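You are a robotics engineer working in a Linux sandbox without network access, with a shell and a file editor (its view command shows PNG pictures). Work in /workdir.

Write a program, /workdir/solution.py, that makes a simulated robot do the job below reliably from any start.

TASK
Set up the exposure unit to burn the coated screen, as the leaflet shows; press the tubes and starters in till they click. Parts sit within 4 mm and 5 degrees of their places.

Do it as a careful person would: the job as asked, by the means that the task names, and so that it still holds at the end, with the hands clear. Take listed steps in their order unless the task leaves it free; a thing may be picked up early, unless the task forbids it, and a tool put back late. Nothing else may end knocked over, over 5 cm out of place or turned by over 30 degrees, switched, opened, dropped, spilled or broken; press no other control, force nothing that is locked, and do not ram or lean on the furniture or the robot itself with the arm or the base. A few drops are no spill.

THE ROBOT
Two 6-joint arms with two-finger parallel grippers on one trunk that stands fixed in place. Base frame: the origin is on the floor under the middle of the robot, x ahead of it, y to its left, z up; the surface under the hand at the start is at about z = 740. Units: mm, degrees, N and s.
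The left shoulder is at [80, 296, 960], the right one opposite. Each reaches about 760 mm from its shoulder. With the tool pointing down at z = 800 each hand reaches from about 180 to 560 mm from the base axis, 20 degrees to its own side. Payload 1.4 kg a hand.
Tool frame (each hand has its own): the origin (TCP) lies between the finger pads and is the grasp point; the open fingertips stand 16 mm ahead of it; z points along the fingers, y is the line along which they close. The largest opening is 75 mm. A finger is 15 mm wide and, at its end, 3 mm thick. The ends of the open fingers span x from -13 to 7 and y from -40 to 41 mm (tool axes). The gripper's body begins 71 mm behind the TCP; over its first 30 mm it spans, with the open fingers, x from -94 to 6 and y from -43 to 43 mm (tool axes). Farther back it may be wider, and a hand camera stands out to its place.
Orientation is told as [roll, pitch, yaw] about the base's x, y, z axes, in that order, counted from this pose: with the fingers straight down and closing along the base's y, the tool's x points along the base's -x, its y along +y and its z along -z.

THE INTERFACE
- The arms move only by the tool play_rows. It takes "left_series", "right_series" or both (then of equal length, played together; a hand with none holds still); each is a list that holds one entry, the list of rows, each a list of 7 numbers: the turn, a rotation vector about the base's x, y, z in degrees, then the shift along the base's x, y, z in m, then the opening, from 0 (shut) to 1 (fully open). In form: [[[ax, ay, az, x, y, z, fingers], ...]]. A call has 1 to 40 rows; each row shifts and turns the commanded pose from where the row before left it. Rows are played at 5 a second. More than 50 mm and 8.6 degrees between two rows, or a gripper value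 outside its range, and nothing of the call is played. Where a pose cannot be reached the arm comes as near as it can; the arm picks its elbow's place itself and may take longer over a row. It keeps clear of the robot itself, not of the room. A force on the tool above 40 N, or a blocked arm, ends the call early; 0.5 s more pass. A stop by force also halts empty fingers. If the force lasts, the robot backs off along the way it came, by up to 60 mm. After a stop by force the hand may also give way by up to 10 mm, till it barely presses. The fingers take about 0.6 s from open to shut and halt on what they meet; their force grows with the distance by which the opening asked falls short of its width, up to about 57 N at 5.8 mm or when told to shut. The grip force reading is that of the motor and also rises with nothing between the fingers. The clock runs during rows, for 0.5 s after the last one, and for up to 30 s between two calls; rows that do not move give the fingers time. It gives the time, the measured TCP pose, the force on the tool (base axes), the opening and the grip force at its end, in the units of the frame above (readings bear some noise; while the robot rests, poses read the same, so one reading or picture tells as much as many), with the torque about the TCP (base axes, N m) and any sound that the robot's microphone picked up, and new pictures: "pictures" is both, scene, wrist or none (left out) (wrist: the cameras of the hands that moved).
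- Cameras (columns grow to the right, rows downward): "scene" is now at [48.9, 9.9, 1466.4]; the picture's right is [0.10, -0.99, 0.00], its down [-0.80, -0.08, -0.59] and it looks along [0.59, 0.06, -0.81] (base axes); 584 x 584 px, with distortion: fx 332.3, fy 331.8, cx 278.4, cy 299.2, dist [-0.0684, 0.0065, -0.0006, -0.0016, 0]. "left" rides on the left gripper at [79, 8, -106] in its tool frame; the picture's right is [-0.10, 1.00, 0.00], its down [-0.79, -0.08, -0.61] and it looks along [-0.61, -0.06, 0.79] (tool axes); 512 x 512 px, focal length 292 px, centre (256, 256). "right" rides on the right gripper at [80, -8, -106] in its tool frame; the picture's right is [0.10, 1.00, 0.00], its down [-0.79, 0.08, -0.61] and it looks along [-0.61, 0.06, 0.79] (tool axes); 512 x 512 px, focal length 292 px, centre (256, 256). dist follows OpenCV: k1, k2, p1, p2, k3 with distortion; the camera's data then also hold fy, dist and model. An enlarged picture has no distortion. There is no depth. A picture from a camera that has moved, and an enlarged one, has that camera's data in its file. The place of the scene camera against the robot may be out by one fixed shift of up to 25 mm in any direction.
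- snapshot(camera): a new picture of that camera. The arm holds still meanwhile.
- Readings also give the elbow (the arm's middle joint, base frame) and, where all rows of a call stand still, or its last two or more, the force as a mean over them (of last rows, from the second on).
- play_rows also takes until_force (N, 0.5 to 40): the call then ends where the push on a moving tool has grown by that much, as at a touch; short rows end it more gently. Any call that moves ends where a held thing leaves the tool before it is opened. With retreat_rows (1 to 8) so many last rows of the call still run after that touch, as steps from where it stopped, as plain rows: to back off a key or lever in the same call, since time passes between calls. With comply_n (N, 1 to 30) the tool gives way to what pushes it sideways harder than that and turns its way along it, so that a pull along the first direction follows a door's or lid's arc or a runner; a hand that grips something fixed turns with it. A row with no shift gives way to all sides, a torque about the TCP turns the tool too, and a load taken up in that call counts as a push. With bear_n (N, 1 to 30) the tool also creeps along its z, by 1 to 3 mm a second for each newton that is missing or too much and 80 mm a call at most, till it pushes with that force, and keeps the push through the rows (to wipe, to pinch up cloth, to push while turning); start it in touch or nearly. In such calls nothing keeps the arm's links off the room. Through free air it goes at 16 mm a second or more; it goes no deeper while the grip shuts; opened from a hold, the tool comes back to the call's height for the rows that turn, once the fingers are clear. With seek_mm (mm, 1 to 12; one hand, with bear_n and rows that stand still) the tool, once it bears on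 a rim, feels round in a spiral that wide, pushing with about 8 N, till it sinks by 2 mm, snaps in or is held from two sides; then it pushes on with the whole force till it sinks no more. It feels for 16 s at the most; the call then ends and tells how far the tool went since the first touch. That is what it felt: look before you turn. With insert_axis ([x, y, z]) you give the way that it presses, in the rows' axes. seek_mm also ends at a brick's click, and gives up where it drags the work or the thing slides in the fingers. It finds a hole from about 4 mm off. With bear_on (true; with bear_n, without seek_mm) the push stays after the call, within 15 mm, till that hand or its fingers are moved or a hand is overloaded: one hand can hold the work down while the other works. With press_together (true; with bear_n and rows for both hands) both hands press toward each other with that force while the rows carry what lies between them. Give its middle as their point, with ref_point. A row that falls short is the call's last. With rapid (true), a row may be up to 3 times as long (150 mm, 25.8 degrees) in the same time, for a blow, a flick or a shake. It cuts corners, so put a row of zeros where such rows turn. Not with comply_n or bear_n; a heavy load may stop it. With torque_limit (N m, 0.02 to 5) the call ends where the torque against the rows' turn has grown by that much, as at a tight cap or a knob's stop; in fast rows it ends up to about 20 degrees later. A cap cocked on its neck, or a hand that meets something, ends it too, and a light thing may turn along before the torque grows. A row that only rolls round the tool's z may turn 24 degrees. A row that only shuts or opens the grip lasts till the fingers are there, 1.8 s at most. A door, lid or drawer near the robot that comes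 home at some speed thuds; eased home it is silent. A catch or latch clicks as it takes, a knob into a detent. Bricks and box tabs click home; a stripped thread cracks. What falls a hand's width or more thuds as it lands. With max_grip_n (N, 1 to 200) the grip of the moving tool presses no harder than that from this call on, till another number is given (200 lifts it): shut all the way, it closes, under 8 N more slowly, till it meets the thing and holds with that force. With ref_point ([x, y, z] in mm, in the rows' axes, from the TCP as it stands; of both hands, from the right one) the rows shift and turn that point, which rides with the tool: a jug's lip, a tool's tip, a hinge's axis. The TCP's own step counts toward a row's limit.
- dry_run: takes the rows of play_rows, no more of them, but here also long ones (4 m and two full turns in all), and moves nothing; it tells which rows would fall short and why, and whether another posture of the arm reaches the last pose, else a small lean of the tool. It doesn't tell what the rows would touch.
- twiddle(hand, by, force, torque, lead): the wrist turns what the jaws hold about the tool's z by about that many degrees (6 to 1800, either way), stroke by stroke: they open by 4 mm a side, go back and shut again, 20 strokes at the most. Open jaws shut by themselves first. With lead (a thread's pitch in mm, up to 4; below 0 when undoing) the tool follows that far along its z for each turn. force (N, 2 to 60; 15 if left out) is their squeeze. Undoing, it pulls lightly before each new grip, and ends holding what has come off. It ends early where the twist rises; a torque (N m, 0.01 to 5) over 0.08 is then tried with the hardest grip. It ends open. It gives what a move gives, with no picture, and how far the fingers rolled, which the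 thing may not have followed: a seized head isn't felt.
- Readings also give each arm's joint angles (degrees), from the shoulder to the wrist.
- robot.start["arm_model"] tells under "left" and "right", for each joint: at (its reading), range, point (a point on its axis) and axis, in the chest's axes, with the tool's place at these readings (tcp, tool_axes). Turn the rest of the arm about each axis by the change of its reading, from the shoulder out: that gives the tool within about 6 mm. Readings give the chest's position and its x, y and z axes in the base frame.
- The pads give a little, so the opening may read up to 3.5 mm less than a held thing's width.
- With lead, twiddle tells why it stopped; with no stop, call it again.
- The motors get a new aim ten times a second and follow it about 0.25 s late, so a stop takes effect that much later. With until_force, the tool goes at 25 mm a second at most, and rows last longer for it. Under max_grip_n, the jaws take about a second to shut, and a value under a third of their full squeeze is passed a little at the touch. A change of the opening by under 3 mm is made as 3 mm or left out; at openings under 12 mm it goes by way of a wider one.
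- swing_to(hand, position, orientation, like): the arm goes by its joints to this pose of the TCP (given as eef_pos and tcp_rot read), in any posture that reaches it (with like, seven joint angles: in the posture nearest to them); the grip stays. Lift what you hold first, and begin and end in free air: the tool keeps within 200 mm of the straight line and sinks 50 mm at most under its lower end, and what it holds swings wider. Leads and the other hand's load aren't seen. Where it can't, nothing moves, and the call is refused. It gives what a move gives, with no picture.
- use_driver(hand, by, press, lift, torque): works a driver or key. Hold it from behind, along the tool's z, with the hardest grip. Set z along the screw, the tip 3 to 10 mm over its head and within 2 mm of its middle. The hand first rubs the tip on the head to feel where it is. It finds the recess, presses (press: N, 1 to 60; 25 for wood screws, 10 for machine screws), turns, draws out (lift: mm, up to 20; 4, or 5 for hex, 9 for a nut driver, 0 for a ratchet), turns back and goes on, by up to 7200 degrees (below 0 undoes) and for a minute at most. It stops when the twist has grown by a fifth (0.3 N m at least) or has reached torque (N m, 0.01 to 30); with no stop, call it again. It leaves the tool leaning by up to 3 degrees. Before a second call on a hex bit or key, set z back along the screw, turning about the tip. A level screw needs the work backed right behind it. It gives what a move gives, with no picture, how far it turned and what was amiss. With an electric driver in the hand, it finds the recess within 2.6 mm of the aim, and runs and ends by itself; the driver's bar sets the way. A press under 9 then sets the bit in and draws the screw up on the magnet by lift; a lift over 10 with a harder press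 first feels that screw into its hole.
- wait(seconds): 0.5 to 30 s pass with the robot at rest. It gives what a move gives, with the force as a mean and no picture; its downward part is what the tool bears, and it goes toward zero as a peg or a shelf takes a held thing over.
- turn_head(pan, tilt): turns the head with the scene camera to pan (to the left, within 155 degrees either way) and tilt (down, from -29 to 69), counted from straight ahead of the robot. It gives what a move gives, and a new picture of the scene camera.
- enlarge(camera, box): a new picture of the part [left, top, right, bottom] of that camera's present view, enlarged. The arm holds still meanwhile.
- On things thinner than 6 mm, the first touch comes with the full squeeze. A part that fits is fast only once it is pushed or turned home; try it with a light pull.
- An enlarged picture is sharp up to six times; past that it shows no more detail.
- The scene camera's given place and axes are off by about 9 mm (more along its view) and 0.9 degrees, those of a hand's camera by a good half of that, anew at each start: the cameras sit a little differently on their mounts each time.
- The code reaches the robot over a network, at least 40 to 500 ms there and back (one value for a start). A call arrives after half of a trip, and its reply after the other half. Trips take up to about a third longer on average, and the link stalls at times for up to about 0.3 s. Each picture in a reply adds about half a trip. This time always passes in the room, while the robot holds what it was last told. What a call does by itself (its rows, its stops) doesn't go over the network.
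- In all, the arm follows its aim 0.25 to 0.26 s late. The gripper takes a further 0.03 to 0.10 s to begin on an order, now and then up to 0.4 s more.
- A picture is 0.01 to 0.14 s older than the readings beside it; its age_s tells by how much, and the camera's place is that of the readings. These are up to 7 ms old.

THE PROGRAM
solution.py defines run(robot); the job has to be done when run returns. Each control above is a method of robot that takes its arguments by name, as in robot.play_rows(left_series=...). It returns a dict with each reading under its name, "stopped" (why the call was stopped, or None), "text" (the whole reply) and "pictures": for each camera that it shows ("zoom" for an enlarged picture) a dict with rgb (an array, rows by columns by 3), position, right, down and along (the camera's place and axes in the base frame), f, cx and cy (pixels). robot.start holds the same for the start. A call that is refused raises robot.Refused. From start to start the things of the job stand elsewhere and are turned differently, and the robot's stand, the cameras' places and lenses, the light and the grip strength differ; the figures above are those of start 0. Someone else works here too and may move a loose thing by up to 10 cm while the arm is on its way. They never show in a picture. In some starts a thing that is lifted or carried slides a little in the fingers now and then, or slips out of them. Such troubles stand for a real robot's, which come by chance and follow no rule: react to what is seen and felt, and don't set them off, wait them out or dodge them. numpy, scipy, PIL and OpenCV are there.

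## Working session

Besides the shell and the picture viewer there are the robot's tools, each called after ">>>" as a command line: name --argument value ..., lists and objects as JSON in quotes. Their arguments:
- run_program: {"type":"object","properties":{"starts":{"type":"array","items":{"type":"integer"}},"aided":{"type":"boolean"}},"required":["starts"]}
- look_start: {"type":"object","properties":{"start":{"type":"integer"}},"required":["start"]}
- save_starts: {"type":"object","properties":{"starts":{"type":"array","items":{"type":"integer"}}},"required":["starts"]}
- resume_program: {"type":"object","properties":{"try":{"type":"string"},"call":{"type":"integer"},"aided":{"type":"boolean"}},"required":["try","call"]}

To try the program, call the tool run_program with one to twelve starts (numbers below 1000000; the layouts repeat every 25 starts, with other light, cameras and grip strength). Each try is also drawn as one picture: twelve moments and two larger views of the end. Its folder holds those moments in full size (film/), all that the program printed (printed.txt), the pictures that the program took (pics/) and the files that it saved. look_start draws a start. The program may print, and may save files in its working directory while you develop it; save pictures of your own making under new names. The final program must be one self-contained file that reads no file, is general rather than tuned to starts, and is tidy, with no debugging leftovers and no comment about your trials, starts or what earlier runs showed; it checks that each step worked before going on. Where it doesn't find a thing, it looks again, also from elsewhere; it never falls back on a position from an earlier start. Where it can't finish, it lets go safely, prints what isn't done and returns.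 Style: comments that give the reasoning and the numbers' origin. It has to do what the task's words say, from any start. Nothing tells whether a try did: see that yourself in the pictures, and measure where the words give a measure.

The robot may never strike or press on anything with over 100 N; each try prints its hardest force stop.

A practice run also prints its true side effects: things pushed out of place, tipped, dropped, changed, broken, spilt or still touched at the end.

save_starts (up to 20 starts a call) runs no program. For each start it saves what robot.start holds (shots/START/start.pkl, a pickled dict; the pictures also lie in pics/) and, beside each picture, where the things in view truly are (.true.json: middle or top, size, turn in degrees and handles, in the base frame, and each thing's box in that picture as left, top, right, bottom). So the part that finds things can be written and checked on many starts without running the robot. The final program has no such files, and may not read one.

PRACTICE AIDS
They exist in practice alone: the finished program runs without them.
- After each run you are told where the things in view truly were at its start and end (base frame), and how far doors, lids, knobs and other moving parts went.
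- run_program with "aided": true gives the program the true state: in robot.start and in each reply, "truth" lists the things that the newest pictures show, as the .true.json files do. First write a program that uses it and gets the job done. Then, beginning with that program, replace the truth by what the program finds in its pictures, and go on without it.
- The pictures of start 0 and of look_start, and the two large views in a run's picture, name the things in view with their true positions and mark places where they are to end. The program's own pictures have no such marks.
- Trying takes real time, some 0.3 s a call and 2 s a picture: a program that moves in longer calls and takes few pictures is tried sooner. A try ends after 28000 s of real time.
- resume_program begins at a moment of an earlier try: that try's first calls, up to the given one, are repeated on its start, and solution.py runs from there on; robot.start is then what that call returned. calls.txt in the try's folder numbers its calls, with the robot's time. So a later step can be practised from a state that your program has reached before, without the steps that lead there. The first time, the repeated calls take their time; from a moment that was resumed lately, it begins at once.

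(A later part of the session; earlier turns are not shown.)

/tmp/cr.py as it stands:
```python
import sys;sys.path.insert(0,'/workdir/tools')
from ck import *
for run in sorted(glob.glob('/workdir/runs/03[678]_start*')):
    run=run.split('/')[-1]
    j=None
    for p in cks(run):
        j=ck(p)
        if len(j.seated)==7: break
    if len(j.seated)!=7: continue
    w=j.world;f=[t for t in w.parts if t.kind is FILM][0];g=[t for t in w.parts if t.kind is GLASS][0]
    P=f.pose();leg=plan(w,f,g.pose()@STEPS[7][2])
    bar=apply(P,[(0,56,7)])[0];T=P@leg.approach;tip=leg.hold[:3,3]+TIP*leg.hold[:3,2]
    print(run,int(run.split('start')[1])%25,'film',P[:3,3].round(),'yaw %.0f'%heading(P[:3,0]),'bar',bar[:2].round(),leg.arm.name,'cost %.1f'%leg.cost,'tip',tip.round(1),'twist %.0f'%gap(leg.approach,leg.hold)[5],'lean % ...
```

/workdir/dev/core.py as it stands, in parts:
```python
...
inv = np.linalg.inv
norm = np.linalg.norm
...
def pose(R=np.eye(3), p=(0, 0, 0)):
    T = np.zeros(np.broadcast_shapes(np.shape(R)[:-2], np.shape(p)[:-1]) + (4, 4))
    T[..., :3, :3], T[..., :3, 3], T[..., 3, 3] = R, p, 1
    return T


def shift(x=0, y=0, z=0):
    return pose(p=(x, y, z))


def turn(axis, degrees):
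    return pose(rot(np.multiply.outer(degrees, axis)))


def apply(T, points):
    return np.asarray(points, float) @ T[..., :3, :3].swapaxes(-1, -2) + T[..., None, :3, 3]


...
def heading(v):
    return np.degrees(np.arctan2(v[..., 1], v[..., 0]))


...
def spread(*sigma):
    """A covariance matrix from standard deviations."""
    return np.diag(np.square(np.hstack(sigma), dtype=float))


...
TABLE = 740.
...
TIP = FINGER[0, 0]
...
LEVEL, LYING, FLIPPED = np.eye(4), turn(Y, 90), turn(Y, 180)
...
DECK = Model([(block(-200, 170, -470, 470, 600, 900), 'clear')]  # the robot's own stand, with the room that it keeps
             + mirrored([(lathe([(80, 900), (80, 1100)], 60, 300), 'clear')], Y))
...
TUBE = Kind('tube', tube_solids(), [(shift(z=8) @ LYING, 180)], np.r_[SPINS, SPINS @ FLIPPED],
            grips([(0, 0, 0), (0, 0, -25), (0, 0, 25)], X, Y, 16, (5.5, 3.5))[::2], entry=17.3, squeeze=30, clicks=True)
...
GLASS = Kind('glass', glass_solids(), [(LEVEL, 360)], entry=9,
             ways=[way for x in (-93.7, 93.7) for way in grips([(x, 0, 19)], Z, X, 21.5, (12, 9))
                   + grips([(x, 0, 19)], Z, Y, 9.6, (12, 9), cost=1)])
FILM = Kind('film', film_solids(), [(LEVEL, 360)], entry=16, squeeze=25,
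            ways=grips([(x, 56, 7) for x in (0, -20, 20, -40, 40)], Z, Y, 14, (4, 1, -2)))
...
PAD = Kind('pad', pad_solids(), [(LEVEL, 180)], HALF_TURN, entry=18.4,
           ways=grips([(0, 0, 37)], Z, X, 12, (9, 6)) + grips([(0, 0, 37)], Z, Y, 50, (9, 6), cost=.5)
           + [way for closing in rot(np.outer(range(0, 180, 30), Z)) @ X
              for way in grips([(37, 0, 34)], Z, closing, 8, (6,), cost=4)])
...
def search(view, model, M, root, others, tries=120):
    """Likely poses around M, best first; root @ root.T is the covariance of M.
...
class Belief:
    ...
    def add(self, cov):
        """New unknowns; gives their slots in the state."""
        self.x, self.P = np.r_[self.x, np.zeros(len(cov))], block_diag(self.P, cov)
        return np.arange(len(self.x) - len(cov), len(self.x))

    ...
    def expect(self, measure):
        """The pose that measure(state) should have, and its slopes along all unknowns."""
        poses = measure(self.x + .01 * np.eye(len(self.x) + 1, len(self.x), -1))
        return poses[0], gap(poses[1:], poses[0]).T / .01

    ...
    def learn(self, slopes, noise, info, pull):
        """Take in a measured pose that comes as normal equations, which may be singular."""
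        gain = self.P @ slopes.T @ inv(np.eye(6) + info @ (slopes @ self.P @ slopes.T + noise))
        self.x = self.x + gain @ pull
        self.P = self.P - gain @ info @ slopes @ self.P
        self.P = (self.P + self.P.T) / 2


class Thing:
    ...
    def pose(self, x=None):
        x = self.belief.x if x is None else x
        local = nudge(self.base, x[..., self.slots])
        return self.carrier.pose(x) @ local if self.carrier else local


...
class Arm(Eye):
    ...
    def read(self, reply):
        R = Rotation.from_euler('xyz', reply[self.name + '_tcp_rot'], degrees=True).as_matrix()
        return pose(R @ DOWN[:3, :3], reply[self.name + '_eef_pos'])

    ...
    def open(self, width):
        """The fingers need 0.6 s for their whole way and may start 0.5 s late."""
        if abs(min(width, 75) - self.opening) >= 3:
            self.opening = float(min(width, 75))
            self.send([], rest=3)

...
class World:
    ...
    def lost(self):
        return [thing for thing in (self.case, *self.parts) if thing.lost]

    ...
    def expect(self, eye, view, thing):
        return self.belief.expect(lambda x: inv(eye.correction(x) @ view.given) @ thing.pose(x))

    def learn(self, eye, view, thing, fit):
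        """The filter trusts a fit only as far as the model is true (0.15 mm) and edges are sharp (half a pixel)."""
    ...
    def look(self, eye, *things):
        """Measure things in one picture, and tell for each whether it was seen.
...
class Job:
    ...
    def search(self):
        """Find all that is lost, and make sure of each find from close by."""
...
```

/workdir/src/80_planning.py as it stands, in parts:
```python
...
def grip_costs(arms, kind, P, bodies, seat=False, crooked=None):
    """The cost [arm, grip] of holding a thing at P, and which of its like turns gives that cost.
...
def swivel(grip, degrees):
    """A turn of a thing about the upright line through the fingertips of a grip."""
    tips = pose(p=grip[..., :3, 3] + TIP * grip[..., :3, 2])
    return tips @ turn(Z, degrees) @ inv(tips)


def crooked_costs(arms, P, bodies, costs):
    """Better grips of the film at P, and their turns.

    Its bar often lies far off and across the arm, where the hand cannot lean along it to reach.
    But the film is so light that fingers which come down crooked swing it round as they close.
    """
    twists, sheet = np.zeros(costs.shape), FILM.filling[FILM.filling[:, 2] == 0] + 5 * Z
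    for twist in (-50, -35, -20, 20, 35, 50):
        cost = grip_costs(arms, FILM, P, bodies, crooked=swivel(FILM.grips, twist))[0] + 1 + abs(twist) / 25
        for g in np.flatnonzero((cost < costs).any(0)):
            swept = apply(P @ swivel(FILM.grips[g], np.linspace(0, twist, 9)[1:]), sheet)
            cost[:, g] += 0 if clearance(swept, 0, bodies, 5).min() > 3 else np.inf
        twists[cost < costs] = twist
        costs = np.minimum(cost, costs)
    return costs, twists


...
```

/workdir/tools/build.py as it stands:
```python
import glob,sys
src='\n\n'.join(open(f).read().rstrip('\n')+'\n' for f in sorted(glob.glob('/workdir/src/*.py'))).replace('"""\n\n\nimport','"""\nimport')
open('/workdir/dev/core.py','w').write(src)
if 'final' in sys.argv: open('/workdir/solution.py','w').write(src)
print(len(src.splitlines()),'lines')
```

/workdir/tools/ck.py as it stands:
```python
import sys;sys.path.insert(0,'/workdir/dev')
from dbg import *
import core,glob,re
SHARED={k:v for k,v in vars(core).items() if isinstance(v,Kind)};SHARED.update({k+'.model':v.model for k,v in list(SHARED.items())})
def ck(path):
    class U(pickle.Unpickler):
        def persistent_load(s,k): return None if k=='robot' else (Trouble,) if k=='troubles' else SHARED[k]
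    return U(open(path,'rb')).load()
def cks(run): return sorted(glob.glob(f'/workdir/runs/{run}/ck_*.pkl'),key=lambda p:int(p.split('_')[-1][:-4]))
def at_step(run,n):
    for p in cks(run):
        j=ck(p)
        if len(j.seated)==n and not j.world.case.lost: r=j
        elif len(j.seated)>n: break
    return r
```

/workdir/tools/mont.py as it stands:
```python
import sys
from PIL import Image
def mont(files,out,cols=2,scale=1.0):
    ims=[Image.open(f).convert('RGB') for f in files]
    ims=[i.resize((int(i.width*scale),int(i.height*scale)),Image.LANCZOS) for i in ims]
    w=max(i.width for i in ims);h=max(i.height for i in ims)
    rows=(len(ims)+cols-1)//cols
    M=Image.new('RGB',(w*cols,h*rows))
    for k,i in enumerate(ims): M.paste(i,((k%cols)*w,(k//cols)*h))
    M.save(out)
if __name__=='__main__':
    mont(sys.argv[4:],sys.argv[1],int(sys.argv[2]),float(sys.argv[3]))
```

```bash
cd /workdir && cat > /tmp/stg.py <<'E'
import glob,re,sys,numpy as np
for f in sorted(glob.glob(f'/workdir/runs/{sys.argv[1]}_start*/log.txt')):
    L=open(f).read().splitlines()
    for i,l in enumerate(L):
        if l.startswith('>> carry') and 'last=False' in l:
            k=next(k for k in range(i,len(L)) if L[k].startswith(('<< carry','!! carry')))
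            B=L[i:k+1]
            lg=[n for n,b in enumerate(B) if b.startswith('>> let_go')]
            if not lg or not any(b.startswith('>> lower') for b in B): continue
            lg=lg[0];ms=[re.search(r'\[(.*)\]',b)[1].split() for b in B[:lg] if b.strip().startswith('miss')][-3:]
            d=[b.split()[1] for b in B[:lg] if 'displacement' in b][-1]
            lk=[b for b in B[lg:] if 'look' in b][:1]
            m=re.match(r'\s+look(\d+) (\w+) (\w+) (\w+) sc (\[.*?\]).*moved \[(.*)\]',lk[0]) if lk else None
            print(f.split('/')[3][2:].replace('start',''),l.split('Leg(')[1].split(')')[0].replace('last=False ',''),'a',d,'mz',[x[2] for x in ms],m and (m[1],m[3],m[4],' '.join(m[6].split())))
E
python /tmp/stg.py '038' | cut -c1-150
```

```text
8_34 right 14.0 lean 55 a 1.1 mz ['-1.8', '-4.4', '-1.8'] ('38', 'starter', 'True', '0.7 0.8 1. 0.8 0.5 0.')
8_34 right 16.8 lean 0 a 0.9 mz ['0.1', '-0.4', '-0.5'] ('46', 'starter', 'True', '0. 0.1 -2.2 1.1 -0. 1.')
8_34 right 11.4 lean 55 a 0.5 mz ['-1.9', '-4.6', '-1.5'] ('49', 'starter', 'True', '1. 1.3 1. 1.1 0.6 0.')
8_34 right 15.5 lean 0 a 1.6 mz ['-1.1', '-2.1', '-0.7'] ('57', 'starter', 'True', '0.6 0.3 -2.2 1.1 -0. -0.3')
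8_34 right 10.1 lean 55 a 0.7 mz ['-0.8', '-3.8', '-1.'] ('60', 'starter', 'True', '2. 2.1 0.9 1.2 0.7 0.')
8_36 right 15.9 lean 5 a 0.9 mz ['0.3', '-2.6', '-1.4'] ('38', 'starter', 'True', '-0.3 0.3 -0.3 -0.2 0.1 0.2')
8_36 right 10.2 lean 40 a 0.9 mz ['-1.', '-1.7', '-1.'] ('41', 'starter', 'True', '0.2 0.9 -1.5 3.2 -1.7 -0.')
8_36 right 15.9 lean 0 a 5.1 mz ['-13.8', '-15.8', '-3.'] ('49', 'starter', 'False', '0. 0. 0. 0. 0. 0.')
8_36 right 17.6 lean 0 a 0.7 mz ['0.3', '-2.2', '-1.1'] ('56', 'starter', 'True', '0.7 -0.4 -0.3 -0.2 -0.4 -0.')
8_36 right 10.0 lean 40 a 1.2 mz ['-3.8', '-3.6', '0.'] ('59', 'starter', 'True', '-0.6 0.7 -0.9 -0.1 0.6 0.')
8_36 right 17.2 lean 10 a 1.0 mz ['0.9', '-2.1', '-1.3'] ('73', 'starter', 'True', '-3.3 -1.9 -0.5 -0.1 -0. -0.2')
8_36 right 10.5 lean 40 a 0.9 mz ['-2.4', '-2.3', '-1.1'] ('76', 'starter', 'True', '2.5 0.7 -1.1 -0.1 0.7 0.')
8_37 right 14.2 lean 40 a 0.9 mz ['-1.1', '-2.2', '-1.5'] ('57', 'starter', 'True', '0.1 -0.1 -0.6 0.2 -0.1 0.')
8_37 right 12.4 lean 40 a 1.1 mz ['-1.4', '-4.5', '-3.'] ('65', 'starter', 'True', '1.2 2.4 -0.1 0. -0. -0.')
8_37 right 19.0 lean 30 a 1.1 mz ['-0.7', '-1.', '0.2'] ('73', 'starter', 'True', '0.7 -0.5 -0.8 1.1 -0. 0.2')
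8_37 right 10.8 lean 55 a 0.9 mz ['-2.1', '-4.9', '-3.8'] ('76', 'starter', 'True', '1.2 2.3 2.3 0.4 0.4 0.')
8_37 left 20.7 lean 50 a 2.1 mz ['-0.8', '-2.5', '-0.1'] ('86', 'glass', 'True', '0.6 1.3 -1.2 0.2 0.3 -0.2')
8_37 left 11.7 lean 30 a 0.5 mz ['-1.', '-3.', '-1.7'] ('91', 'glass', 'True', '-0.2 0.4 -1.1 0.2 0.3 -0.6')
8_37 right 12.7 lean 30 a 1.2 mz ['1.', '-1.', '-1.'] ('104', 'film', 'True', '-0.6 -0.4 -1.6 -0. 0.5 0.7')
8_37 right 58.4 lean 60 a 0.8 mz ['1.2', '0.5', '-0.8'] ('121', 'pad', 'True', '-0. -0.6 -2.3 -0.2 0.3 -0.2')
8_39 right 8.3 lean 0 a 0.4 mz ['-1.', '-2.8', '-1.1'] ('23', 'tube', 'True', '0.2 0.2 -0.2 -0.3 0.5 -0.4')
8_39 right 11.1 lean 40 a 1.2 mz ['-2.1', '-5.', '-1.'] ('41', 'starter', 'True', '-0.1 -0.8 0.4 -5.1 1.8 0.')
8_39 right 16.3 lean 5 a 0.5 mz ['-2.1', '-2.1', '-1.4'] ('49', 'starter', 'True', '-0.6 -0.5 -0.3 -1.3 0. -0.2')
8_39 right 10.4 lean 40 a 1.0 mz ['-1.3', '-3.', '-1.3'] ('52', 'starter', 'True', '0.8 -0.2 0.1 2.2 -2.5 -0.')
8_39 right 16.4 lean 10 a 1.2 mz ['1.1', '-1.4', '-1.6'] ('60', 'starter', 'True', '1.1 0.4 -0.4 0. 0. -0.1')
8_39 right 10.2 lean 40 a 0.4 mz ['-0.7', '-3.8', '-1.4'] ('63', 'starter', 'True', '0.6 0.4 0.8 5. -2. 0.')
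8_39 left 11.7 lean 30 a 1.2 mz ['-2.8', '-2.2', '-0.7'] ('73', 'glass', 'True', '-0.5 1. -0.7 0.1 0.5 0.4')
8_52 right 8.6 lean 0 a 2.0 mz ['-0.9', '-3.4', '-0.8'] ('30', 'tube', 'True', '-0.3 0.5 -0.8 0. 0.1 0.3')
8_52 right 13.2 lean 45 a 1.1 mz ['-2.', '-4.8', '-1.4'] ('38', 'starter', 'True', '0.2 -0.2 0.3 -0.1 0.4 0.')
8_52 right 15.3 lean 0 a 3.3 mz ['-0.2', '-1.9', '-1.3'] ('46', 'starter', 'True', '-0.1 -0.4 0.2 -0.4 -0.2 0.5')
8_52 right 9.9 lean 40 a 0.5 mz ['-2.8', '-5.4', '-1.7'] ('49', 'starter', 'True', '0.5 -0.2 0.7 3.1 2.9 0.')
8_52 right 15.5 lean 0 a 0.2 mz ['0.9', '-1.2', '-0.8'] ('57', 'starter', 'True', '-0.4 0.3 -0.3 0.3 0. 0.4')
8_52 right 10.0 lean 55 a 0.8 mz ['-1.8', '-5.1', '-1.2'] ('60', 'starter', 'True', '1.9 0.9 0.9 0.3 0.2 -0.')
8_52 right 13.4 lean 50 a 1.4 mz ['-2.1', '-5.', '-1.1'] ('88', 'pad', 'True', '-1.2 -0.6 1.5 0. 0.5 0.8')
8_52 left 7.3 lean 10 a 0.3 mz ['-0.9', '-3.8', '-1.4'] ('105', 'weight', 'True', '0.3 -1.4 0.5 0.2 0.6 -0.')
8_53 right 10.1 lean 0 a 0.7 mz ['-0.5', '-1.6', '-1.4'] ('28', 'tube', 'True', '0.1 -0.3 -0.7 0.3 0.2 0.2')
8_53 right 11.1 lean 40 a 0.8 mz ['-2.2', '-4.5', '-1.4'] ('41', 'starter', 'True', '1.4 1.1 0. 0.1 0.1 0.')
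8_53 right 11.9 lean 40 a 1.0 mz ['-1.', '-4.', '-1.5'] ('49', 'starter', 'True', '0.9 0.7 0.5 -0.1 0.2 -0.')
8_53 right 11.7 lean 45 a 0.8 mz ['-1.8', '-4.5', '-1.2'] ('57', 'starter', 'True', '0.6 0.1 0.1 0. 0.7 -0.')
8_53 right 13.8 lean 60 a 1.3 mz ['-1.2', '-3.9', '-1.4'] ('99', 'pad', 'True', '0.7 -0.5 0.5 -0.3 0.3 0.5')
8_54 right 11.2 lean 0 a 0.8 mz ['0.9', '0.8', '-0.5'] ('33', 'tube', 'True', '-0.1 -0.3 -1.6 -0. 1.3 0.')
8_54 right 10.2 lean 40 a 0.4 mz ['-0.4', '-2.6', '-1.4'] ('47', 'starter', 'True', '1.1 0.2 -0.2 -3.7 -0.6 0.')
8_54 right 15.3 lean 0 a 0.9 mz ['-1.', '-2.', '0.4'] ('55', 'starter', 'True', '-0.7 -1.1 -1.2 -0.7 0.4 0.1')
8_54 right 9.7 lean 55 a 0.6 mz ['-0.5', '-0.3', '-0.9'] ('58', 'starter', 'True', '1.2 -0.8 -1.4 -0.3 0.5 -0.')
8_54 right 15.4 lean 0 a 1.0 mz ['0.1', '-2.4', '-1.1'] ('66', 'starter', 'True', '-2.1 -0.2 -0.3 -0. 2.2 0.4')
8_54 right 10.1 lean 55 a 0.8 mz ['1.', '-0.2', '0.2'] ('69', 'starter', 'True', '0.2 0.1 -2.4 0.1 0.7 0.')
8_55 right 9.7 lean 55 a 1.0 mz ['0.', '0.9', '-0.6'] ('35', 'starter', 'True', '-0.5 0.7 -3.4 -0.5 0.5 0.')
8_55 right 10.0 lean 55 a 0.7 mz ['0.3', '0.2', '0.5'] ('43', 'starter', 'True', '0.4 0. -3. -0.5 0.5 -0.')
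8_55 right 11.9 lean 40 a 0.7 mz ['-2.9', '-5.7', '-1.6'] ('51', 'starter', 'True', '-1.4 2.3 -1.2 -0.1 1. 0.')
8_55 left 10.0 lean 10 a 1.2 mz ['-1.', '-1.6', '-0.3'] ('90', 'weight', 'True', '-0.5 0.5 -1.2 0.1 -0.1 -0.4')
8_56 right 10.7 lean 40 a 1.2 mz ['-1.7', '-4.4', '-1.4'] ('38', 'starter', 'True', '0.3 -0.4 0.5 -4.1 -1.2 0.')
8_56 right 12.5 lean 45 a 0.6 mz ['-0.8', '-3.6', '-1.2'] ('46', 'starter', 'True', '0.3 -0.1 0.1 -0.2 0.5 0.')
8_56 right 17.7 lean 0 a 0.3 mz ['-0.1', '-3.3', '-1.'] ('54', 'starter', 'True', '-0.1 -0.6 0.4 -0.1 0.1 -0.6')
8_56 right 11.7 lean 55 a 0.9 mz ['-0.8', '-3.3', '-1.1'] ('57', 'starter', 'True', '1.5 2.1 0.4 0. -0. 0.')
8_56 left 8.6 lean 10 a 2.0 mz ['-2.3', '-5.4', '1.4'] ('67', 'glass', 'True', '0.1 0.2 0.4 0.5 0.4 -0.2')
8_57 right 10.5 lean 40 a 1.2 mz ['-0.2', '-3.1', '-0.9'] ('38', 'starter', 'True', '0.3 -0.4 -0.5 -0.7 0.4 -0.')
8_57 right 17.7 lean 15 a 2.1 mz ['-3.', '-5.8', '-1.6'] ('46', 'starter', 'True', '-0.5 0.1 1.8 1. -0.6 0.5')
8_57 right 10.8 lean 55 a 0.6 mz ['-5.', '-8.2', '-1.'] ('49', 'starter', 'True', '1.5 -1.3 1.4 -1. 0.4 -0.')
8_57 right 21.0 lean 15 a 1.1 mz ['-4.7', '-7.6', '-1.6'] ('57', 'starter', 'True', '1.3 -0.2 1.9 -0.3 0.2 0.2')
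8_57 right 11.9 lean 55 a 1.1 mz ['-1.6', '-3.8', '-1.1'] ('60', 'starter', 'True', '1.6 -0.9 -0.2 -0.8 0. 0.')
8_57 left 11.5 lean 30 a 1.3 mz ['-1.4', '-4.6', '-0.1'] ('70', 'glass', 'True', '-0.2 1. 0.2 0.5 0.3 -0.2')
8_57 right 18.0 lean 50 a 1.3 mz ['-4.6', '-7.4', '-1.5'] ('81', 'film', 'True', '1.2 -4.5 1.4 -0.8 0.7 -0.4')
8_58 right 15.5 lean 0 a 1.3 mz ['-1.4', '-4.2', '-1.5'] ('35', 'starter', 'True', '0. 0.7 1.2 0.1 -0. -0.1')
8_58 right 10.1 lean 55 a 0.8 mz ['-0.8', '-3.3', '-1.4'] ('38', 'starter', 'True', '0.6 -0.6 0.4 0.3 0.2 -0.')
8_58 right 15.4 lean 0 a 0.4 mz ['-0.5', '-3.4', '-1.3'] ('46', 'starter', 'True', '-0.7 -0.4 0.6 -1.3 0. -0.1')
8_58 right 10.7 lean 55 a 2.5 mz ['-0.4', '-2.', '-1.1'] ('49', 'starter', 'True', '2. 0.5 -0.1 -0.5 0.2 0.')
8_58 right 15.5 lean 5 a 1.0 mz ['-0.7', '-3.3', '-1.2'] ('57', 'starter', 'True', '-2.8 -0.4 0.2 1.6 -0. -0.2')
8_58 right 10.0 lean 55 a 1.6 mz ['0.', '-2.2', '-0.8'] ('60', 'starter', 'True', '0.5 0.6 -0.3 -0.7 -0.1 0.')
8_63 right 11.9 lean 55 a 0.2 mz ['-0.2', '-2.4', '-0.8'] ('35', 'starter', 'True', '0.9 0.8 -0.5 0.2 0.3 0.')
8_63 right 11.8 lean 40 a 0.7 mz ['-0.4', '-0.6', '-1.4'] ('43', 'starter', 'True', '0.9 -0.3 -1. 0. 0.7 -0.')
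8_63 right 16.2 lean 5 a 1.2 mz ['-0.8', '-1.4', '-0.8'] ('51', 'starter', 'True', '0.6 -1. -0.5 0.3 0.5 0.3')
8_63 left 10.4 lean 40 a 0.4 mz ['-1.4', '-4.1', '-1.2'] ('54', 'starter', 'True', '0.2 1.1 0.3 0.6 0.7 0.')
8_63 right 14.3 lean 50 a 0.7 mz ['-1.', '-1.5', '2.3'] ('83', 'pad', 'True', '-0.1 -0.6 -2.8 -0.4 0.1 -0.')
```

```bash
cd /workdir && n=$(grep -n "look47 " runs/038_start36/log.txt | head -1 | cut -d: -f1); sed -n "$((n-6)),$((n+62))p" runs/038_start36/log.txt | cut -c1-165; python tools/mont.py v/a.png 3 1 runs/038_start36/ov/04{7,8,9}.jpg runs/038_start36/ov/05{0,1,3}.jpg
```

```text
>> advance 0 c264 09:52:28
>> overviews c264 09:52:28
<< overviews .
>> carry Leg(right 15.9 last=False lean 0) case c264 09:52:31
>> grip Leg(right 15.9 last=False lean 0) c264 09:52:31
    r c265 t453 at [ 453.2 -398.6  828. ] lag [ 0.4  0.3 -3.5] [ 0.1  0.6 -0.2 -0.2 -0.  -0. ] sp59 F [0. 0. 1.] w 30.8
  look47 right starter True sc [0.9] n 219 innov [-1.3 -0.3  1.   0.2  0.6  0.4] moved [-0.5 -0.1  0.3  0.1  0.3  0.2]
       displacement 0.6
    r c267 t454 at [ 449.4 -398.3  791.4] lag [ 1.6 -0.2 -1.8] [ 0.1  0.2 -0.  -0.5 -0.1 -0. ] sp63 F [-8.  2.  2.] w 30.8
       miss [ 1.6 -0.6  1.8 -0.2 -0.5 -0. ]
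  look48 right starter True sc [0.89] n 219 innov [-0.6  0.4  0.8  0.3  0.4  0.4] moved [-0.2  0.1  0.3  0.   0.2  0.1]
       displacement 1.0
    r c269 t456 at [ 452.4 -398.9  784.1] lag [-0.4  0.1 -2.4] [ 0.1  0.3  0.1 -0.3 -0.1  0.1] sp64 F [ 5. -1. -0.] w 30.8
       miss [-1.9  0.3 -0.7  0.1  0.4  0.1]
    r c270 t457 at [ 450.1 -397.6  777.3] lag [-0.1 -1.  -3.2] [-0.1  0.6 -0.3 -0.1 -0.1  0.1] sp66 F [-0.  0.  2.] w 30.8
       miss [ 0.3 -1.1 -0.9  0.1  0.1 -0.2]
    r c271 t457 at [ 450.4 -398.9  771.6] lag [-0.1 -0.8 -3.3] [-0.1  0.7 -0.5  0.1  0.  -0. ] sp66 F [-1.  0.  1.] w 30.8
       miss [-0.   0.2 -0.2  0.1  0.1 -0.2]
    r c272 t460 at [ 450.1 -398.9  769.9] lag [ 0.2 -0.8 -1.6] [-0.1  0.4 -0.3  0.1  0.   0. ] sp66 F [2. 0. 0.] w 19.7
<< grip True
>> lift c272 09:52:44
    r c273 t461 at [ 447.1 -398.3  783.9] lag [ 2.9 -1.4  4.6] [-0.1 -0.2 -0.9  0.6  0.  -0.1] sp64 F [-1.  0. -1.] w 19.7
       miss [ 3.1 -0.6  8.1 -0.2 -0.8 -0. ]
    r c274 t462 at [ 451.8 -398.1  802.8] lag [ 0.9 -2.1  3.7] [-0.2 -0.3 -0.5  0.5 -0.1 -0. ] sp61 F [ 4. -1. -2.] w 19.7
       miss [-1.7 -0.8 -1.1 -0.1  0.2 -0.1]
<< lift None
>> lower None c274 09:52:46
    r c275 t466 at [ 517.5 -399.5  797.6] lag [ 0.1 -2.  -2.8] [-0.2  0.6 -0.5  0.2 -0.1 -0.3] sp61 F [-1.  1.  1.] w 19.7
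    r c276 t467 at [ 518.3 -399.9  786.6] lag [-1.3 -1.  -7.8] [ 0.   1.1 -0.3 -0.1 -0.5 -0.4] sp62 F [-8.  3.  2.] w 19.7
       miss [-1.3  1.  -5.  -0.2  0.5  0.1]
    r c277 t468 at [ 518.9 -398.5  786.3] lag [ -3.4  -1.4 -16.4] [-0.   2.1 -0.1 -0.7 -0.7 -0.5] sp62 F [ 5. -2.  6.] w 19.7
       miss [-2.  -0.5 -8.7 -0.   0.6 -0.2]
       displacement 2.1 (1, 1, 0)
    r c278 t469 at [ 520.9 -395.5  785.6] lag [ -7.7  -4.7 -27.7] [-0.2  3.   0.6 -1.7 -1.7 -0.5] sp62 F [-0.  1.  8.] w 19.7
       miss [ -3.9  -3.6 -11.5  -0.8   0.9  -0.2]
       displacement 5.5 (1, 1, 0)
    r c279 t470 at [ 521.3 -396.7  784.9] lag [-12.8  -6.7 -41.1] [-0.3  4.2  1.4 -3.  -2.9 -0.5] sp62 F [-2.  1. 14.] w 19.7
       miss [ -4.3  -2.3 -13.8  -0.8   1.1  -0. ]
       displacement 5.1 (1, 1, 0)
    r c280 t471 at [ 521.9 -395.9  784.3] lag [-19.1  -9.3 -56.2] [-0.3  5.9  1.8 -3.9 -4.2 -0.5] sp63 F [-6.  2. 18.] w 19.7
       miss [ -4.9  -3.2 -15.8  -0.9   1.5  -0.1]
    r c281 t473 at [ 524.4 -394.8  786.3] lag [-2.5 -2.1 -6.7] [-0.   0.8  0.  -0.1 -0.8 -0. ] sp62 F [-2.  0.  2.] w 19.7
       miss [-2.4 -1.1 -3.  -0.7  0.5  0.1]
>> let_go . c281 09:52:58
    r c282 t474 at [ 523.7 -396.1  785.7] lag [-1.8 -0.8 -6.1] [-0.   0.8 -0.2 -0.  -0.4 -0.1] sp62 F [-1.  0. -0.] w 30.7
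    r c283 t475 at [ 520.7 -395.4  796.2] lag [ 3.3 -0.7  6.4] [ 0.  -0.4 -0.7  0.5 -0.  -0.1] sp60 F [-3.  2. -1.] w 30.7
       miss [ 3.2  0.5 10.3 -0.3 -1.   0.1]
    r c284 t476 at [ 522.5 -395.8  828.5] lag [ 0.9 -0.6  4.1] [-0.  -0.2 -0.6  0.6  0.  -0. ] sp54 F [ 8. -3. -1.] w 30.7
       miss [ 0.6  0.5  7.8 -0.2 -0.5  0.1]
<< let_go None
<< lower None
  look49 right starter False sc [0.13, 0.09] n 216 innov [ -4.  -11.    5.1  -0.4   0.1   1.9] moved [0. 0. 0. 0. 0. 0.]
>> inspect starter c285 09:53:02
    r c286 t479 at [ 521.9 -395.1  828.9] lag [ 1.5 -1.3  3.7] [-0.1 -0.2 -0.5  0.3  0.1  0. ] sp53 F [-1.  1. -0.] w 75.0
    r c287 t482 at [ 499.6 -392.7  828.7] lag [ 1.  -0.5  2. ] [ 0.  -0.4  0.3 -0.4 -0.1  0.1] sp76 F [ 2. -0. -0.] w 75.0
  look50 right starter False sc [0.07, 0.12] n 218 innov [  0.7 -21.3   2.7  -1.7   0.8   6.1] moved [0. 0. 0. 0. 0. 0.]
    r c289 t489 at [ 511.3 -412.2  832.8] lag [-0.3 -0.8 -1.9] [-0.2  0.5 -0.3  0.3  0.2 -0.4] sp70 F [-2.  2.  0.] w 75.0
  look51 right starter False sc [0.08, 0.15] n 213 innov [ -7.1 -15.6   0.2  -2.    0.9   4. ] moved [0. 0. 0. 0. 0. 0.]
<< inspect None
<< carry False
<< advance False
>> advance 0 c290 09:53:11
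>> overviews c290 09:53:11
<< overviews .
    r c291 t494 at [ 302.9 -386.9 1202.5] lag [-0.7 -1.2  0.3] [-0.2  0.3 -0.4  0.4 -0.1  0.2] sp61 F [-1. -2. -4.] w 75.0
  find scene starter 1 [array([ 516., -426.,  757.])] [0.93, 0.91, 0.65, 0.94, 0.27, 0.93]
  survey picture 52
>> inspect starter c301 09:53:25
    r c302 t504 at [ 501.9 -418.7  828. ] lag [ 1.4  1.6 -3.7] [ 0.2  0.8 -0.5  0.  -0.2 -0.7] sp70 F [ 0.  0. -0.] w 75.0
```

View /workdir/v/a.png

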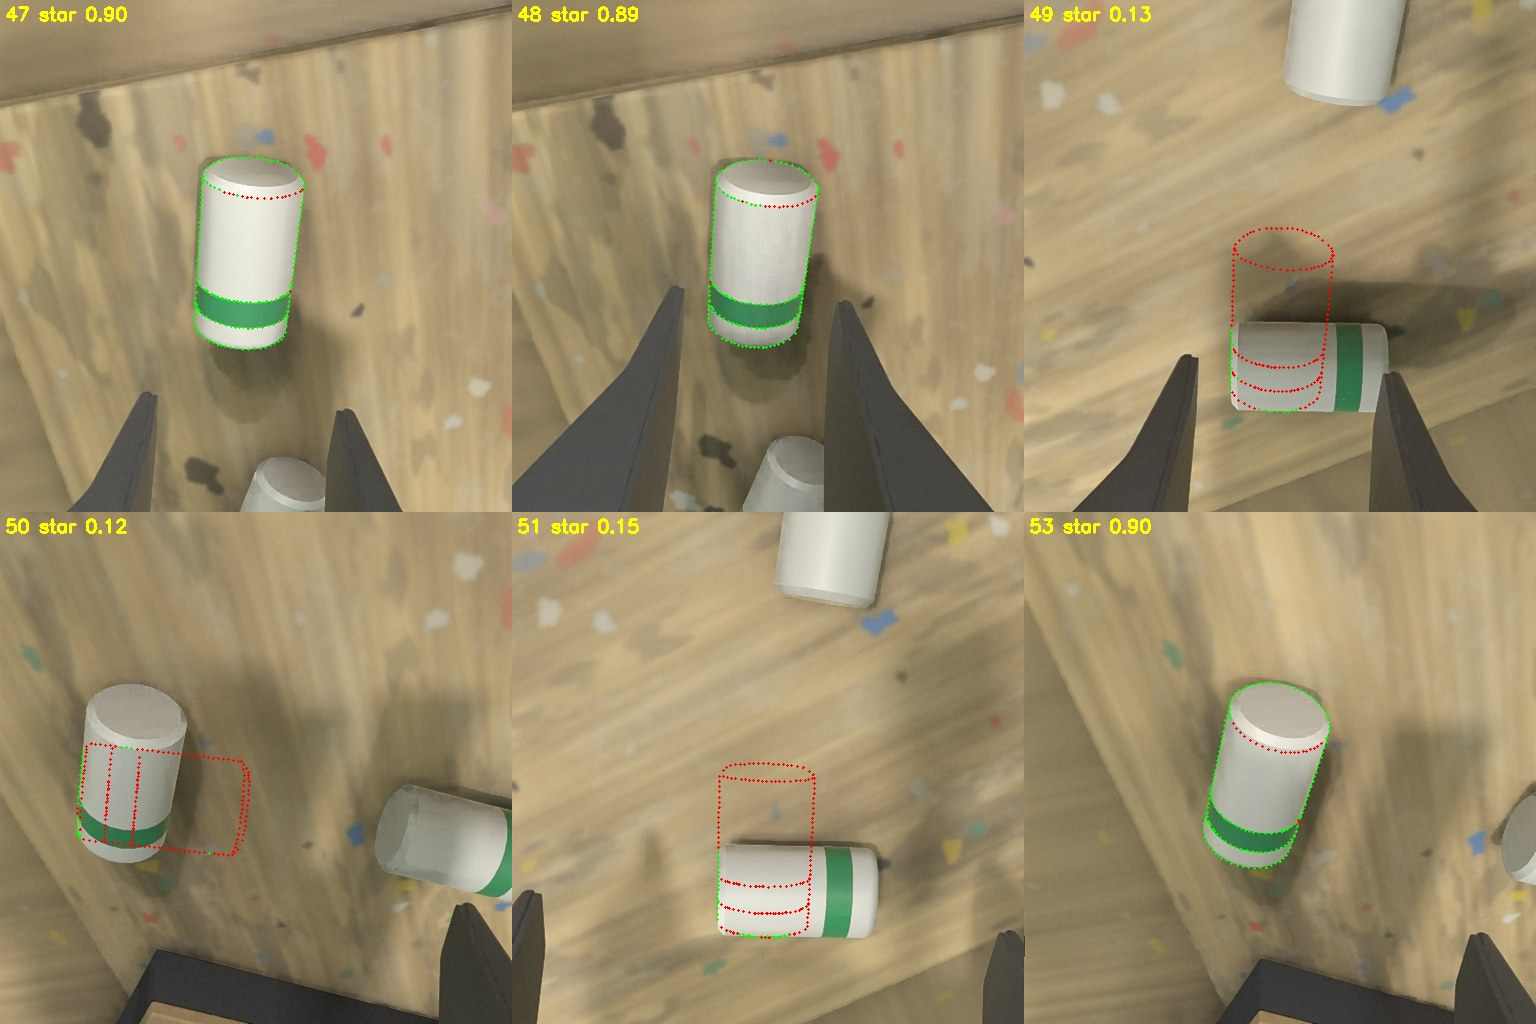

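```bash
cd /workdir && cat > /tmp/gr.py <<'E'
import sys;sys.path.insert(0,'/workdir/tools')
from ck import *
def ground(self, thing):
    corners = apply(thing.pose(), thing.model.corners)
    if thing.kind is not TUBE and any((np.abs(apply(inv(board.pose()), corners))[:, :2] < (150, 170)).all() for board in self.boards):
        _, slopes = self.belief.expect(thing.pose)
        info = spread(0,0,2,0,0,0);e=TABLE + 9 - corners[:,2].min()
        self.belief.learn(slopes, spread([.7]*6), info, info @ [0,0,e,0,0,0])
        return '%s%s%.1f'%('lr'[int(thing.pose()[1,3]<50)],thing.kind.name[:2],e)
def tubes(w):
    B=w.boards[1].pose();o=[]
    for t in w.parts:
        if t.kind is TUBE and not t.lost:
            p=(inv(B)@t.pose())[:3,3];d=min((p-(-63,y,21) for y in (-142,-94,-46)),key=norm)
            if norm(d)<18: o.append(d)
    return np.mean(o,0).round(1) if o else None
for run in sorted(glob.glob('/workdir/runs/03[678]_start*')):
    run=run.split('/')[-1];w=ck(cks(run)[1]).world;a=tubes(w)
    g=[ground(w,t) for t in w.parts if not t.lost]
    print(run,a,tubes(w),*[x for x in g if x])
E
python /tmp/gr.py
```

```text
036_start10 [ 6.5  8.8 -6.3] [ 6.   8.3 -5.1] lsc2.2 rst4.6 rst3.6 lwe2.0
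036_start25 [-1.9 -3.8  0.3] [-1.9 -3.7  0.3] lsc5.8 rst-0.5 lwe1.0 lwe-0.3
036_start26 [-6.6 -7.7  2.8] [-6.4 -7.4  0.8] lgl1.8 rst-4.1 lwe-1.2
036_start27 [ 0.4 -1.  -3.4] [ 0.3 -1.2 -2.2] rfi2.4 rst-0.1 rst1.9 lwe0.4
036_start33 [-0.2 -2.1 -1. ] [-0.2 -2.  -1.4] rfi-0.2 rst-0.7 rst-1.2 lwe0.1 lwe0.2
036_start9 [-3.2 -4.5  0.4] [-3.1 -4.3 -0.3] rfi0.7 rst-1.5 rst-1.7 rst-1.2 lwe0.4
037_start28 [-1.2  0.2 -0.3] [-1.1  0.3 -0.8] rst-0.8 rst-1.2 lwe0.6 lwe-0.3
037_start35 [ 7.1 12.7 -7.4] [ 7.3 12.1 -6.1] lsc8.0 rst6.9 rst5.2 lwe2.9 lwe2.6
037_start50 [ 3.   1.9 -4.8] [ 3.   1.8 -4.4] lsc3.0 rst1.7 lwe0.7 lwe0.8
037_start51 [ 0.4 -0.4 -1.7] [ 0.4 -0.4 -1.6] lgl1.8 rst0.1 lwe2.0
038_start34 [ 4.8  4.6 -4.7] [ 4.7  4.  -2.3] rfi2.8 rst3.9 rst1.7 rst1.4 lwe3.0
038_start36 [ 1.6  1.1 -3. ] [ 1.5  0.7 -2. ] lgl1.2 rfi1.6 rst3.0 rst1.8 lwe2.1 lwe1.7
038_start37 [ 7.3  5.8 -6.3] [ 7.2  5.8 -6.3] lsc2.1 lwe0.5
038_start39 [-0.5  1.7 -1.4] [-0.5  1.6 -1.3] rst0.1 rst0.8
038_start52 [ 0.2  0.9 -3.5] [ 0.   0.6 -1.7] rfi2.9 rst0.8 rst2.2 lwe0.7
038_start53 [ 0.2  2.6 -2.5] [ 0.1  2.4 -1.9] rst2.1 rst0.6 lwe1.9 lwe1.3
038_start54 [ 3.3  3.  -5.5] [ 3.1  2.4 -3.1] rfi4.1 rst2.2 rst3.1 rst2.5 lwe1.2
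038_start55 [ 2.4  5.  -5.5] [ 2.3  4.6 -3.8] lgl1.5 rfi0.7 lsc4.4 rst4.1
038_start56 [-3.3 -4.7  1.2] [-3.3 -4.6  0.9] rfi-0.5 rst-1.6 lwe-2.6 lwe-0.5
038_start57 [-5.1 -4.7 -0.2] [-4.9 -4.6 -0.7] rst-3.1 rst-1.9 lwe-0.2 lwe0.2
038_start58 [-1.1 -1.9 -0.8] [-1.1 -1.8 -1.3] rfi-0.3 rst-0.5 rst-1.3 lwe1.7
038_start63 [-3.5 -4.1 -1.9] [-3.5 -4.1 -1.9] rfi1.0 rst-0.2 rst-0.5 lwe-0.3
```

```bash
cd /workdir && cat > /tmp/gr2.py <<'E'
import sys;sys.path.insert(0,'/workdir/tools')
from ck import *
seen=set()
for run in sorted(glob.glob('/workdir/runs/03[678]_start*'),key=lambda r:int(r.split('start')[1])%25):
    run=run.split('/')[-1];n=int(run.split('start')[1])%25
    if n in seen: continue
    w=ck(cks(run)[1]).world
    if w.lost(): continue
    seen.add(n);B=w.boards[1].pose()
    g=lambda k:[t for t in w.parts if t.kind is k][0].pose()
    print(n,'board',B[:2,3].round(),*[(k.name,(g(k)[:2,3]-(B if k in(FILM,PAD) else w.boards[0].pose())[:2,3]).round().tolist(),round(heading(g(k)[:3,0]))) for k in (FILM,PAD,GLASS)],'bar r %.0f'%norm(apply(g(FILM),[(0,56,0)])[0,:2]-(60,-300)))
E
python /tmp/gr2.py
```

```text
0 board [ 463. -264.] ('film', [95.0, 114.0], -71) ('pad', [186.0, -84.0], 21) ('glass', [88.0, -36.0], -81) bar r 577
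1 board [ 488. -327.] ('film', [94.0, 104.0], 173) ('pad', [115.0, -113.0], 32) ('glass', [77.0, 0.0], -88) bar r 516
2 board [ 487. -240.] ('film', [81.0, 74.0], -89) ('pad', [200.0, -81.0], 142) ('glass', [171.0, 35.0], 156) bar r 579
3 board [ 519. -337.] ('film', [108.0, 95.0], 26) ('pad', [191.0, -106.0], 84) ('glass', [146.0, 60.0], -162) bar r 553
4 board [ 422. -279.] ('film', [86.0, 67.0], -93) ('pad', [147.0, -96.0], -5) ('glass', [138.0, 32.0], 125) bar r 512
5 board [ 462. -330.] ('film', [81.0, 83.0], -90) ('pad', [151.0, -118.0], 145) ('glass', [76.0, 3.0], -88) bar r 542
6 board [ 477. -355.] ('film', [74.0, 76.0], -90) ('pad', [141.0, -92.0], 120) ('glass', [118.0, 21.0], -140) bar r 547
7 board [ 522. -418.] ('film', [112.0, 96.0], -107) ('pad', [122.0, -70.0], 154) ('glass', [137.0, 43.0], 174) bar r 628
8 board [ 421. -235.] ('film', [76.0, 77.0], -90) ('pad', [131.0, -49.0], -3) ('glass', [110.0, -13.0], 167) bar r 513
9 board [ 480. -273.] ('film', [72.0, 81.0], -88) ('pad', [192.0, -112.0], 162) ('glass', [142.0, 9.0], -30) bar r 558
10 board [ 507. -230.] ('film', [115.0, 162.0], 146) ('pad', [213.0, -79.0], 98) ('glass', [130.0, 71.0], -19) bar r 562
11 board [ 577. -309.] ('film', [75.0, 66.0], -96) ('pad', [76.0, -113.0], 53) ('glass', [81.0, 4.0], -90) bar r 650
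12 board [ 567. -282.] ('film', [69.0, 110.0], -159) ('pad', [189.0, -95.0], 137) ('glass', [155.0, 17.0], -104) bar r 601
13 board [ 516. -312.] ('film', [54.0, 80.0], -85) ('pad', [176.0, -66.0], 167) ('glass', [142.0, 36.0], 76) bar r 570
14 board [ 515. -283.] ('film', [96.0, 85.0], -99) ('pad', [162.0, -99.0], 83) ('glass', [117.0, 48.0], 73) bar r 613
```

```bash
cd /workdir && cat > /tmp/e.py <<'E'
import sys;sys.path.insert(0,"/workdir/tools");from ed import *
sub('src/80_planning.py','''    But the film is so light that fingers which come down crooked swing it round as they close.
    """
    twists, sheet = np.zeros(costs.shape), FILM.filling[FILM.filling[:, 2] == 0] + 5 * Z
    for twist in (-50, -35, -20, 20, 35, 50):
        cost = grip_costs(arms, FILM, P, bodies, crooked=swivel(FILM.grips, twist))[0] + 1 + abs(twist) / 25
''','''    But the film is so light that fingers which come down crooked swing it round as they close.
    They meet the bar up to 25 mm to either side, so near its ends one of them would slip off.
    """
    twists, sheet = np.zeros(costs.shape), FILM.filling[FILM.filling[:, 2] == 0] + 5 * Z
    for twist in (-50, -35, -20, 20, 35, 50):
        cost = grip_costs(arms, FILM, P, bodies, crooked=swivel(FILM.grips, twist))[0] + 1 + abs(twist) / 25
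        cost[:, np.abs(apply(FILM.grips, [TIP * Z])[:, 0, 0]) > 30] = np.inf
''')
E
python /tmp/e.py && python tools/build.py && cat > /tmp/gr3.py <<'E'
import sys;sys.path.insert(0,'/workdir/tools')
from ck import *
w=ck('runs/038_start36/ck_503.pkl').world
for a in w.arms: w.belief.x[a.zeros]=0;w.belief.x[a.offset]=0
bodies=[(DECK,LEVEL)]
for yaw in (-90,-100,-110,-120,-135,-150,-180,-80,-70,-60,-45,-30,0,45,90):
    o=[]
    for r in range(620,760,15):
        P=shift(60+r,-300,749)@turn(Z,yaw)@shift(y=-56)
        c=grip_costs(w.arms,FILM,P,bodies)[0];c,t=crooked_costs(w.arms,P,bodies,c);k=np.unravel_index(c.argmin(),c.shape)
        o.append('%4.1f(%3d)'%(c[k],t[k]) if np.isfinite(c[k]) else '    -    ')
    print('%4d'%yaw,*o)
print(list(range(620,760,15)))
E
python /tmp/gr3.py; python /tmp/cr.py | cut -c1-150
```

```text
1887 lines
 -90  8.1( 50)  8.9( 50) 11.1( 50)     -         -         -         -         -         -         -    
-100  6.8(-35)  8.0(-50)  8.6(-50) 10.8(-50)     -         -         -         -         -         -    
-110  6.0(-35)  6.4(-35)  7.4(-35)  8.7(-50) 10.3(-50)     -         -         -         -         -    
-120  5.4(-35)  6.0(-35)  6.4(-35)  7.0(-35)  8.8(-50) 11.0(-50)     -         -         -         -    
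-135  3.7(  0)  4.0(  0)  5.2(  0)  6.1(-20)  6.7(-35)  8.1(-35) 13.9(-50)     -         -         -    
-150  2.5(  0)  2.7(  0)  3.4(  0)  3.7(  0)  4.2(  0)  5.9(  0) 10.4(-35)     -         -         -    
-180  2.0(  0)  2.5(  0)  2.6(  0)  2.8(  0)  3.6(  0)  3.7(  0)  4.1(  0)  5.6(  0)     -         -    
 -80  6.8( 35)  8.0( 50)  8.6( 50) 10.8( 50)     -         -         -         -         -         -    
 -70  6.0( 35)  6.4( 35)  7.4( 35)  8.7( 50) 10.3( 50)     -         -         -         -         -    
 -60  5.4( 35)  6.0( 35)  6.4( 35)  7.0( 35)  8.8( 50) 11.0( 50)     -         -         -         -    
 -45  3.7(  0)  4.0(  0)  5.2(  0)  6.1( 20)  6.7( 35)  8.1( 35) 13.9( 50)     -         -         -    
 -30  2.5(  0)  2.7(  0)  3.4(  0)  3.7(  0)  4.2(  0)  5.9(  0) 10.4( 35)     -         -         -    
   0  2.0(  0)  2.5(  0)  2.6(  0)  2.8(  0)  3.6(  0)  3.7(  0)  4.1(  0)  5.6(  0)     -         -    
  45  3.7(  0)  4.0(  0)  5.2(  0)  6.1(-20)  6.7(-35)  8.1(-35) 13.9(-50)     -         -         -    
  90  8.1( 50)  8.9( 50) 11.1( 50)     -         -         -         -         -         -         -    
[620, 635, 650, 665, 680, 695, 710, 725, 740, 755]
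036_start10 10 film [623. -68. 748.] yaw 146 bar [ 592. -115.] right cost 10.9 tip [21.  56.   8.7] twist 0 lean 30 spare 38 False
036_start26 1 film [ 577. -220.  749.] yaw 173 bar [ 571. -276.] right cost 11.0 tip [39.8 56.   6. ] twist 0 lean 10 spare 64 False
036_start27 2 film [ 563. -166.  748.] yaw -90 bar [ 619. -165.] right cost 9.0 tip [ 0.7 56.   8.9] twist -20 lean 20 spare 38 True
036_start33 8 film [ 497. -159.  750.] yaw -90 bar [ 553. -159.] right cost 3.6 tip [40.7 56.   8.9] twist 0 lean 20 spare 42 True
036_start9 9 film [ 552. -194.  747.] yaw -88 bar [ 608. -192.] right cost 7.8 tip [-1.  56.   8.7] twist 50 lean 30 spare 31 True
037_start28 3 film [ 625. -243.  750.] yaw 27 bar [ 600. -192.] right cost 3.3 tip [-40.7  56.    8.9] twist 0 lean 20 spare 64 True
037_start35 10 film [623. -69. 747.] yaw 146 bar [ 592. -116.] right cost 10.9 tip [21.  56.   8.7] twist 0 lean 30 spare 38 False
037_start50 0 film [ 555. -152.  747.] yaw -71 bar [ 608. -133.] right cost 7.2 tip [ 1.  56.   8.7] twist -50 lean 30 spare 38 True
037_start51 1 film [ 582. -222.  749.] yaw 173 bar [ 575. -277.] right cost 10.9 tip [39.8 56.   6. ] twist 0 lean 10 spare 65 False
038_start34 9 film [ 547. -198.  746.] yaw -89 bar [ 603. -197.] right cost 8.2 tip [-1.  56.   8.7] twist 50 lean 30 spare 27 True
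038_start36 11 film [ 650. -243.  748.] yaw -95 bar [ 706. -249.] right cost 20.1 tip [ 1.5 56.   8.3] twist -50 lean 50 spare 18 False
038_start37 12 film [ 633. -172.  746.] yaw -160 bar [ 653. -225.] right cost 12.7 tip [41.  56.   8.7] twist 0 lean 30 spare 72 False
038_start39 14 film [ 610. -199.  749.] yaw -100 bar [ 665. -208.] right cost 9.9 tip [ 1.3 56.   8.5] twist -35 lean 40 spare 34 True
038_start52 2 film [ 566. -168.  747.] yaw -90 bar [ 622. -167.] right cost 8.6 tip [ 0.7 56.   8.9] twist -20 lean 20 spare 40 True
038_start53 3 film [ 625. -243.  748.] yaw 26 bar [ 600. -193.] right cost 3.3 tip [-40.7  56.    8.9] twist 0 lean 20 spare 64 True
038_start54 4 film [ 508. -211.  746.] yaw -93 bar [ 564. -214.] right cost 3.0 tip [ 0.7 56.   8.9] twist 0 lean 20 spare 55 True
038_start55 5 film [ 545. -251.  748.] yaw -90 bar [ 601. -251.] right cost 6.9 tip [ 1.  56.   8.7] twist -20 lean 30 spare 26 True
038_start56 6 film [ 550. -279.  750.] yaw -89 bar [ 606. -278.] right cost 7.0 tip [-1.  56.   8.7] twist 35 lean 30 spare 32 True
038_start57 7 film [ 631. -321.  750.] yaw -107 bar [ 685. -337.] right cost 18.5 tip [ 1.5 56.   8.3] twist -35 lean 50 spare 23 False
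038_start58 8 film [ 498. -160.  750.] yaw -90 bar [ 554. -160.] right cost 3.7 tip [40.7 56.   8.9] twist 0 lean 20 spare 41 True
038_start63 13 film [ 567. -232.  747.] yaw -84 bar [ 623. -226.] right cost 9.1 tip [-21.   56.    8.7] twist 50 lean 30 spare 47 True
```

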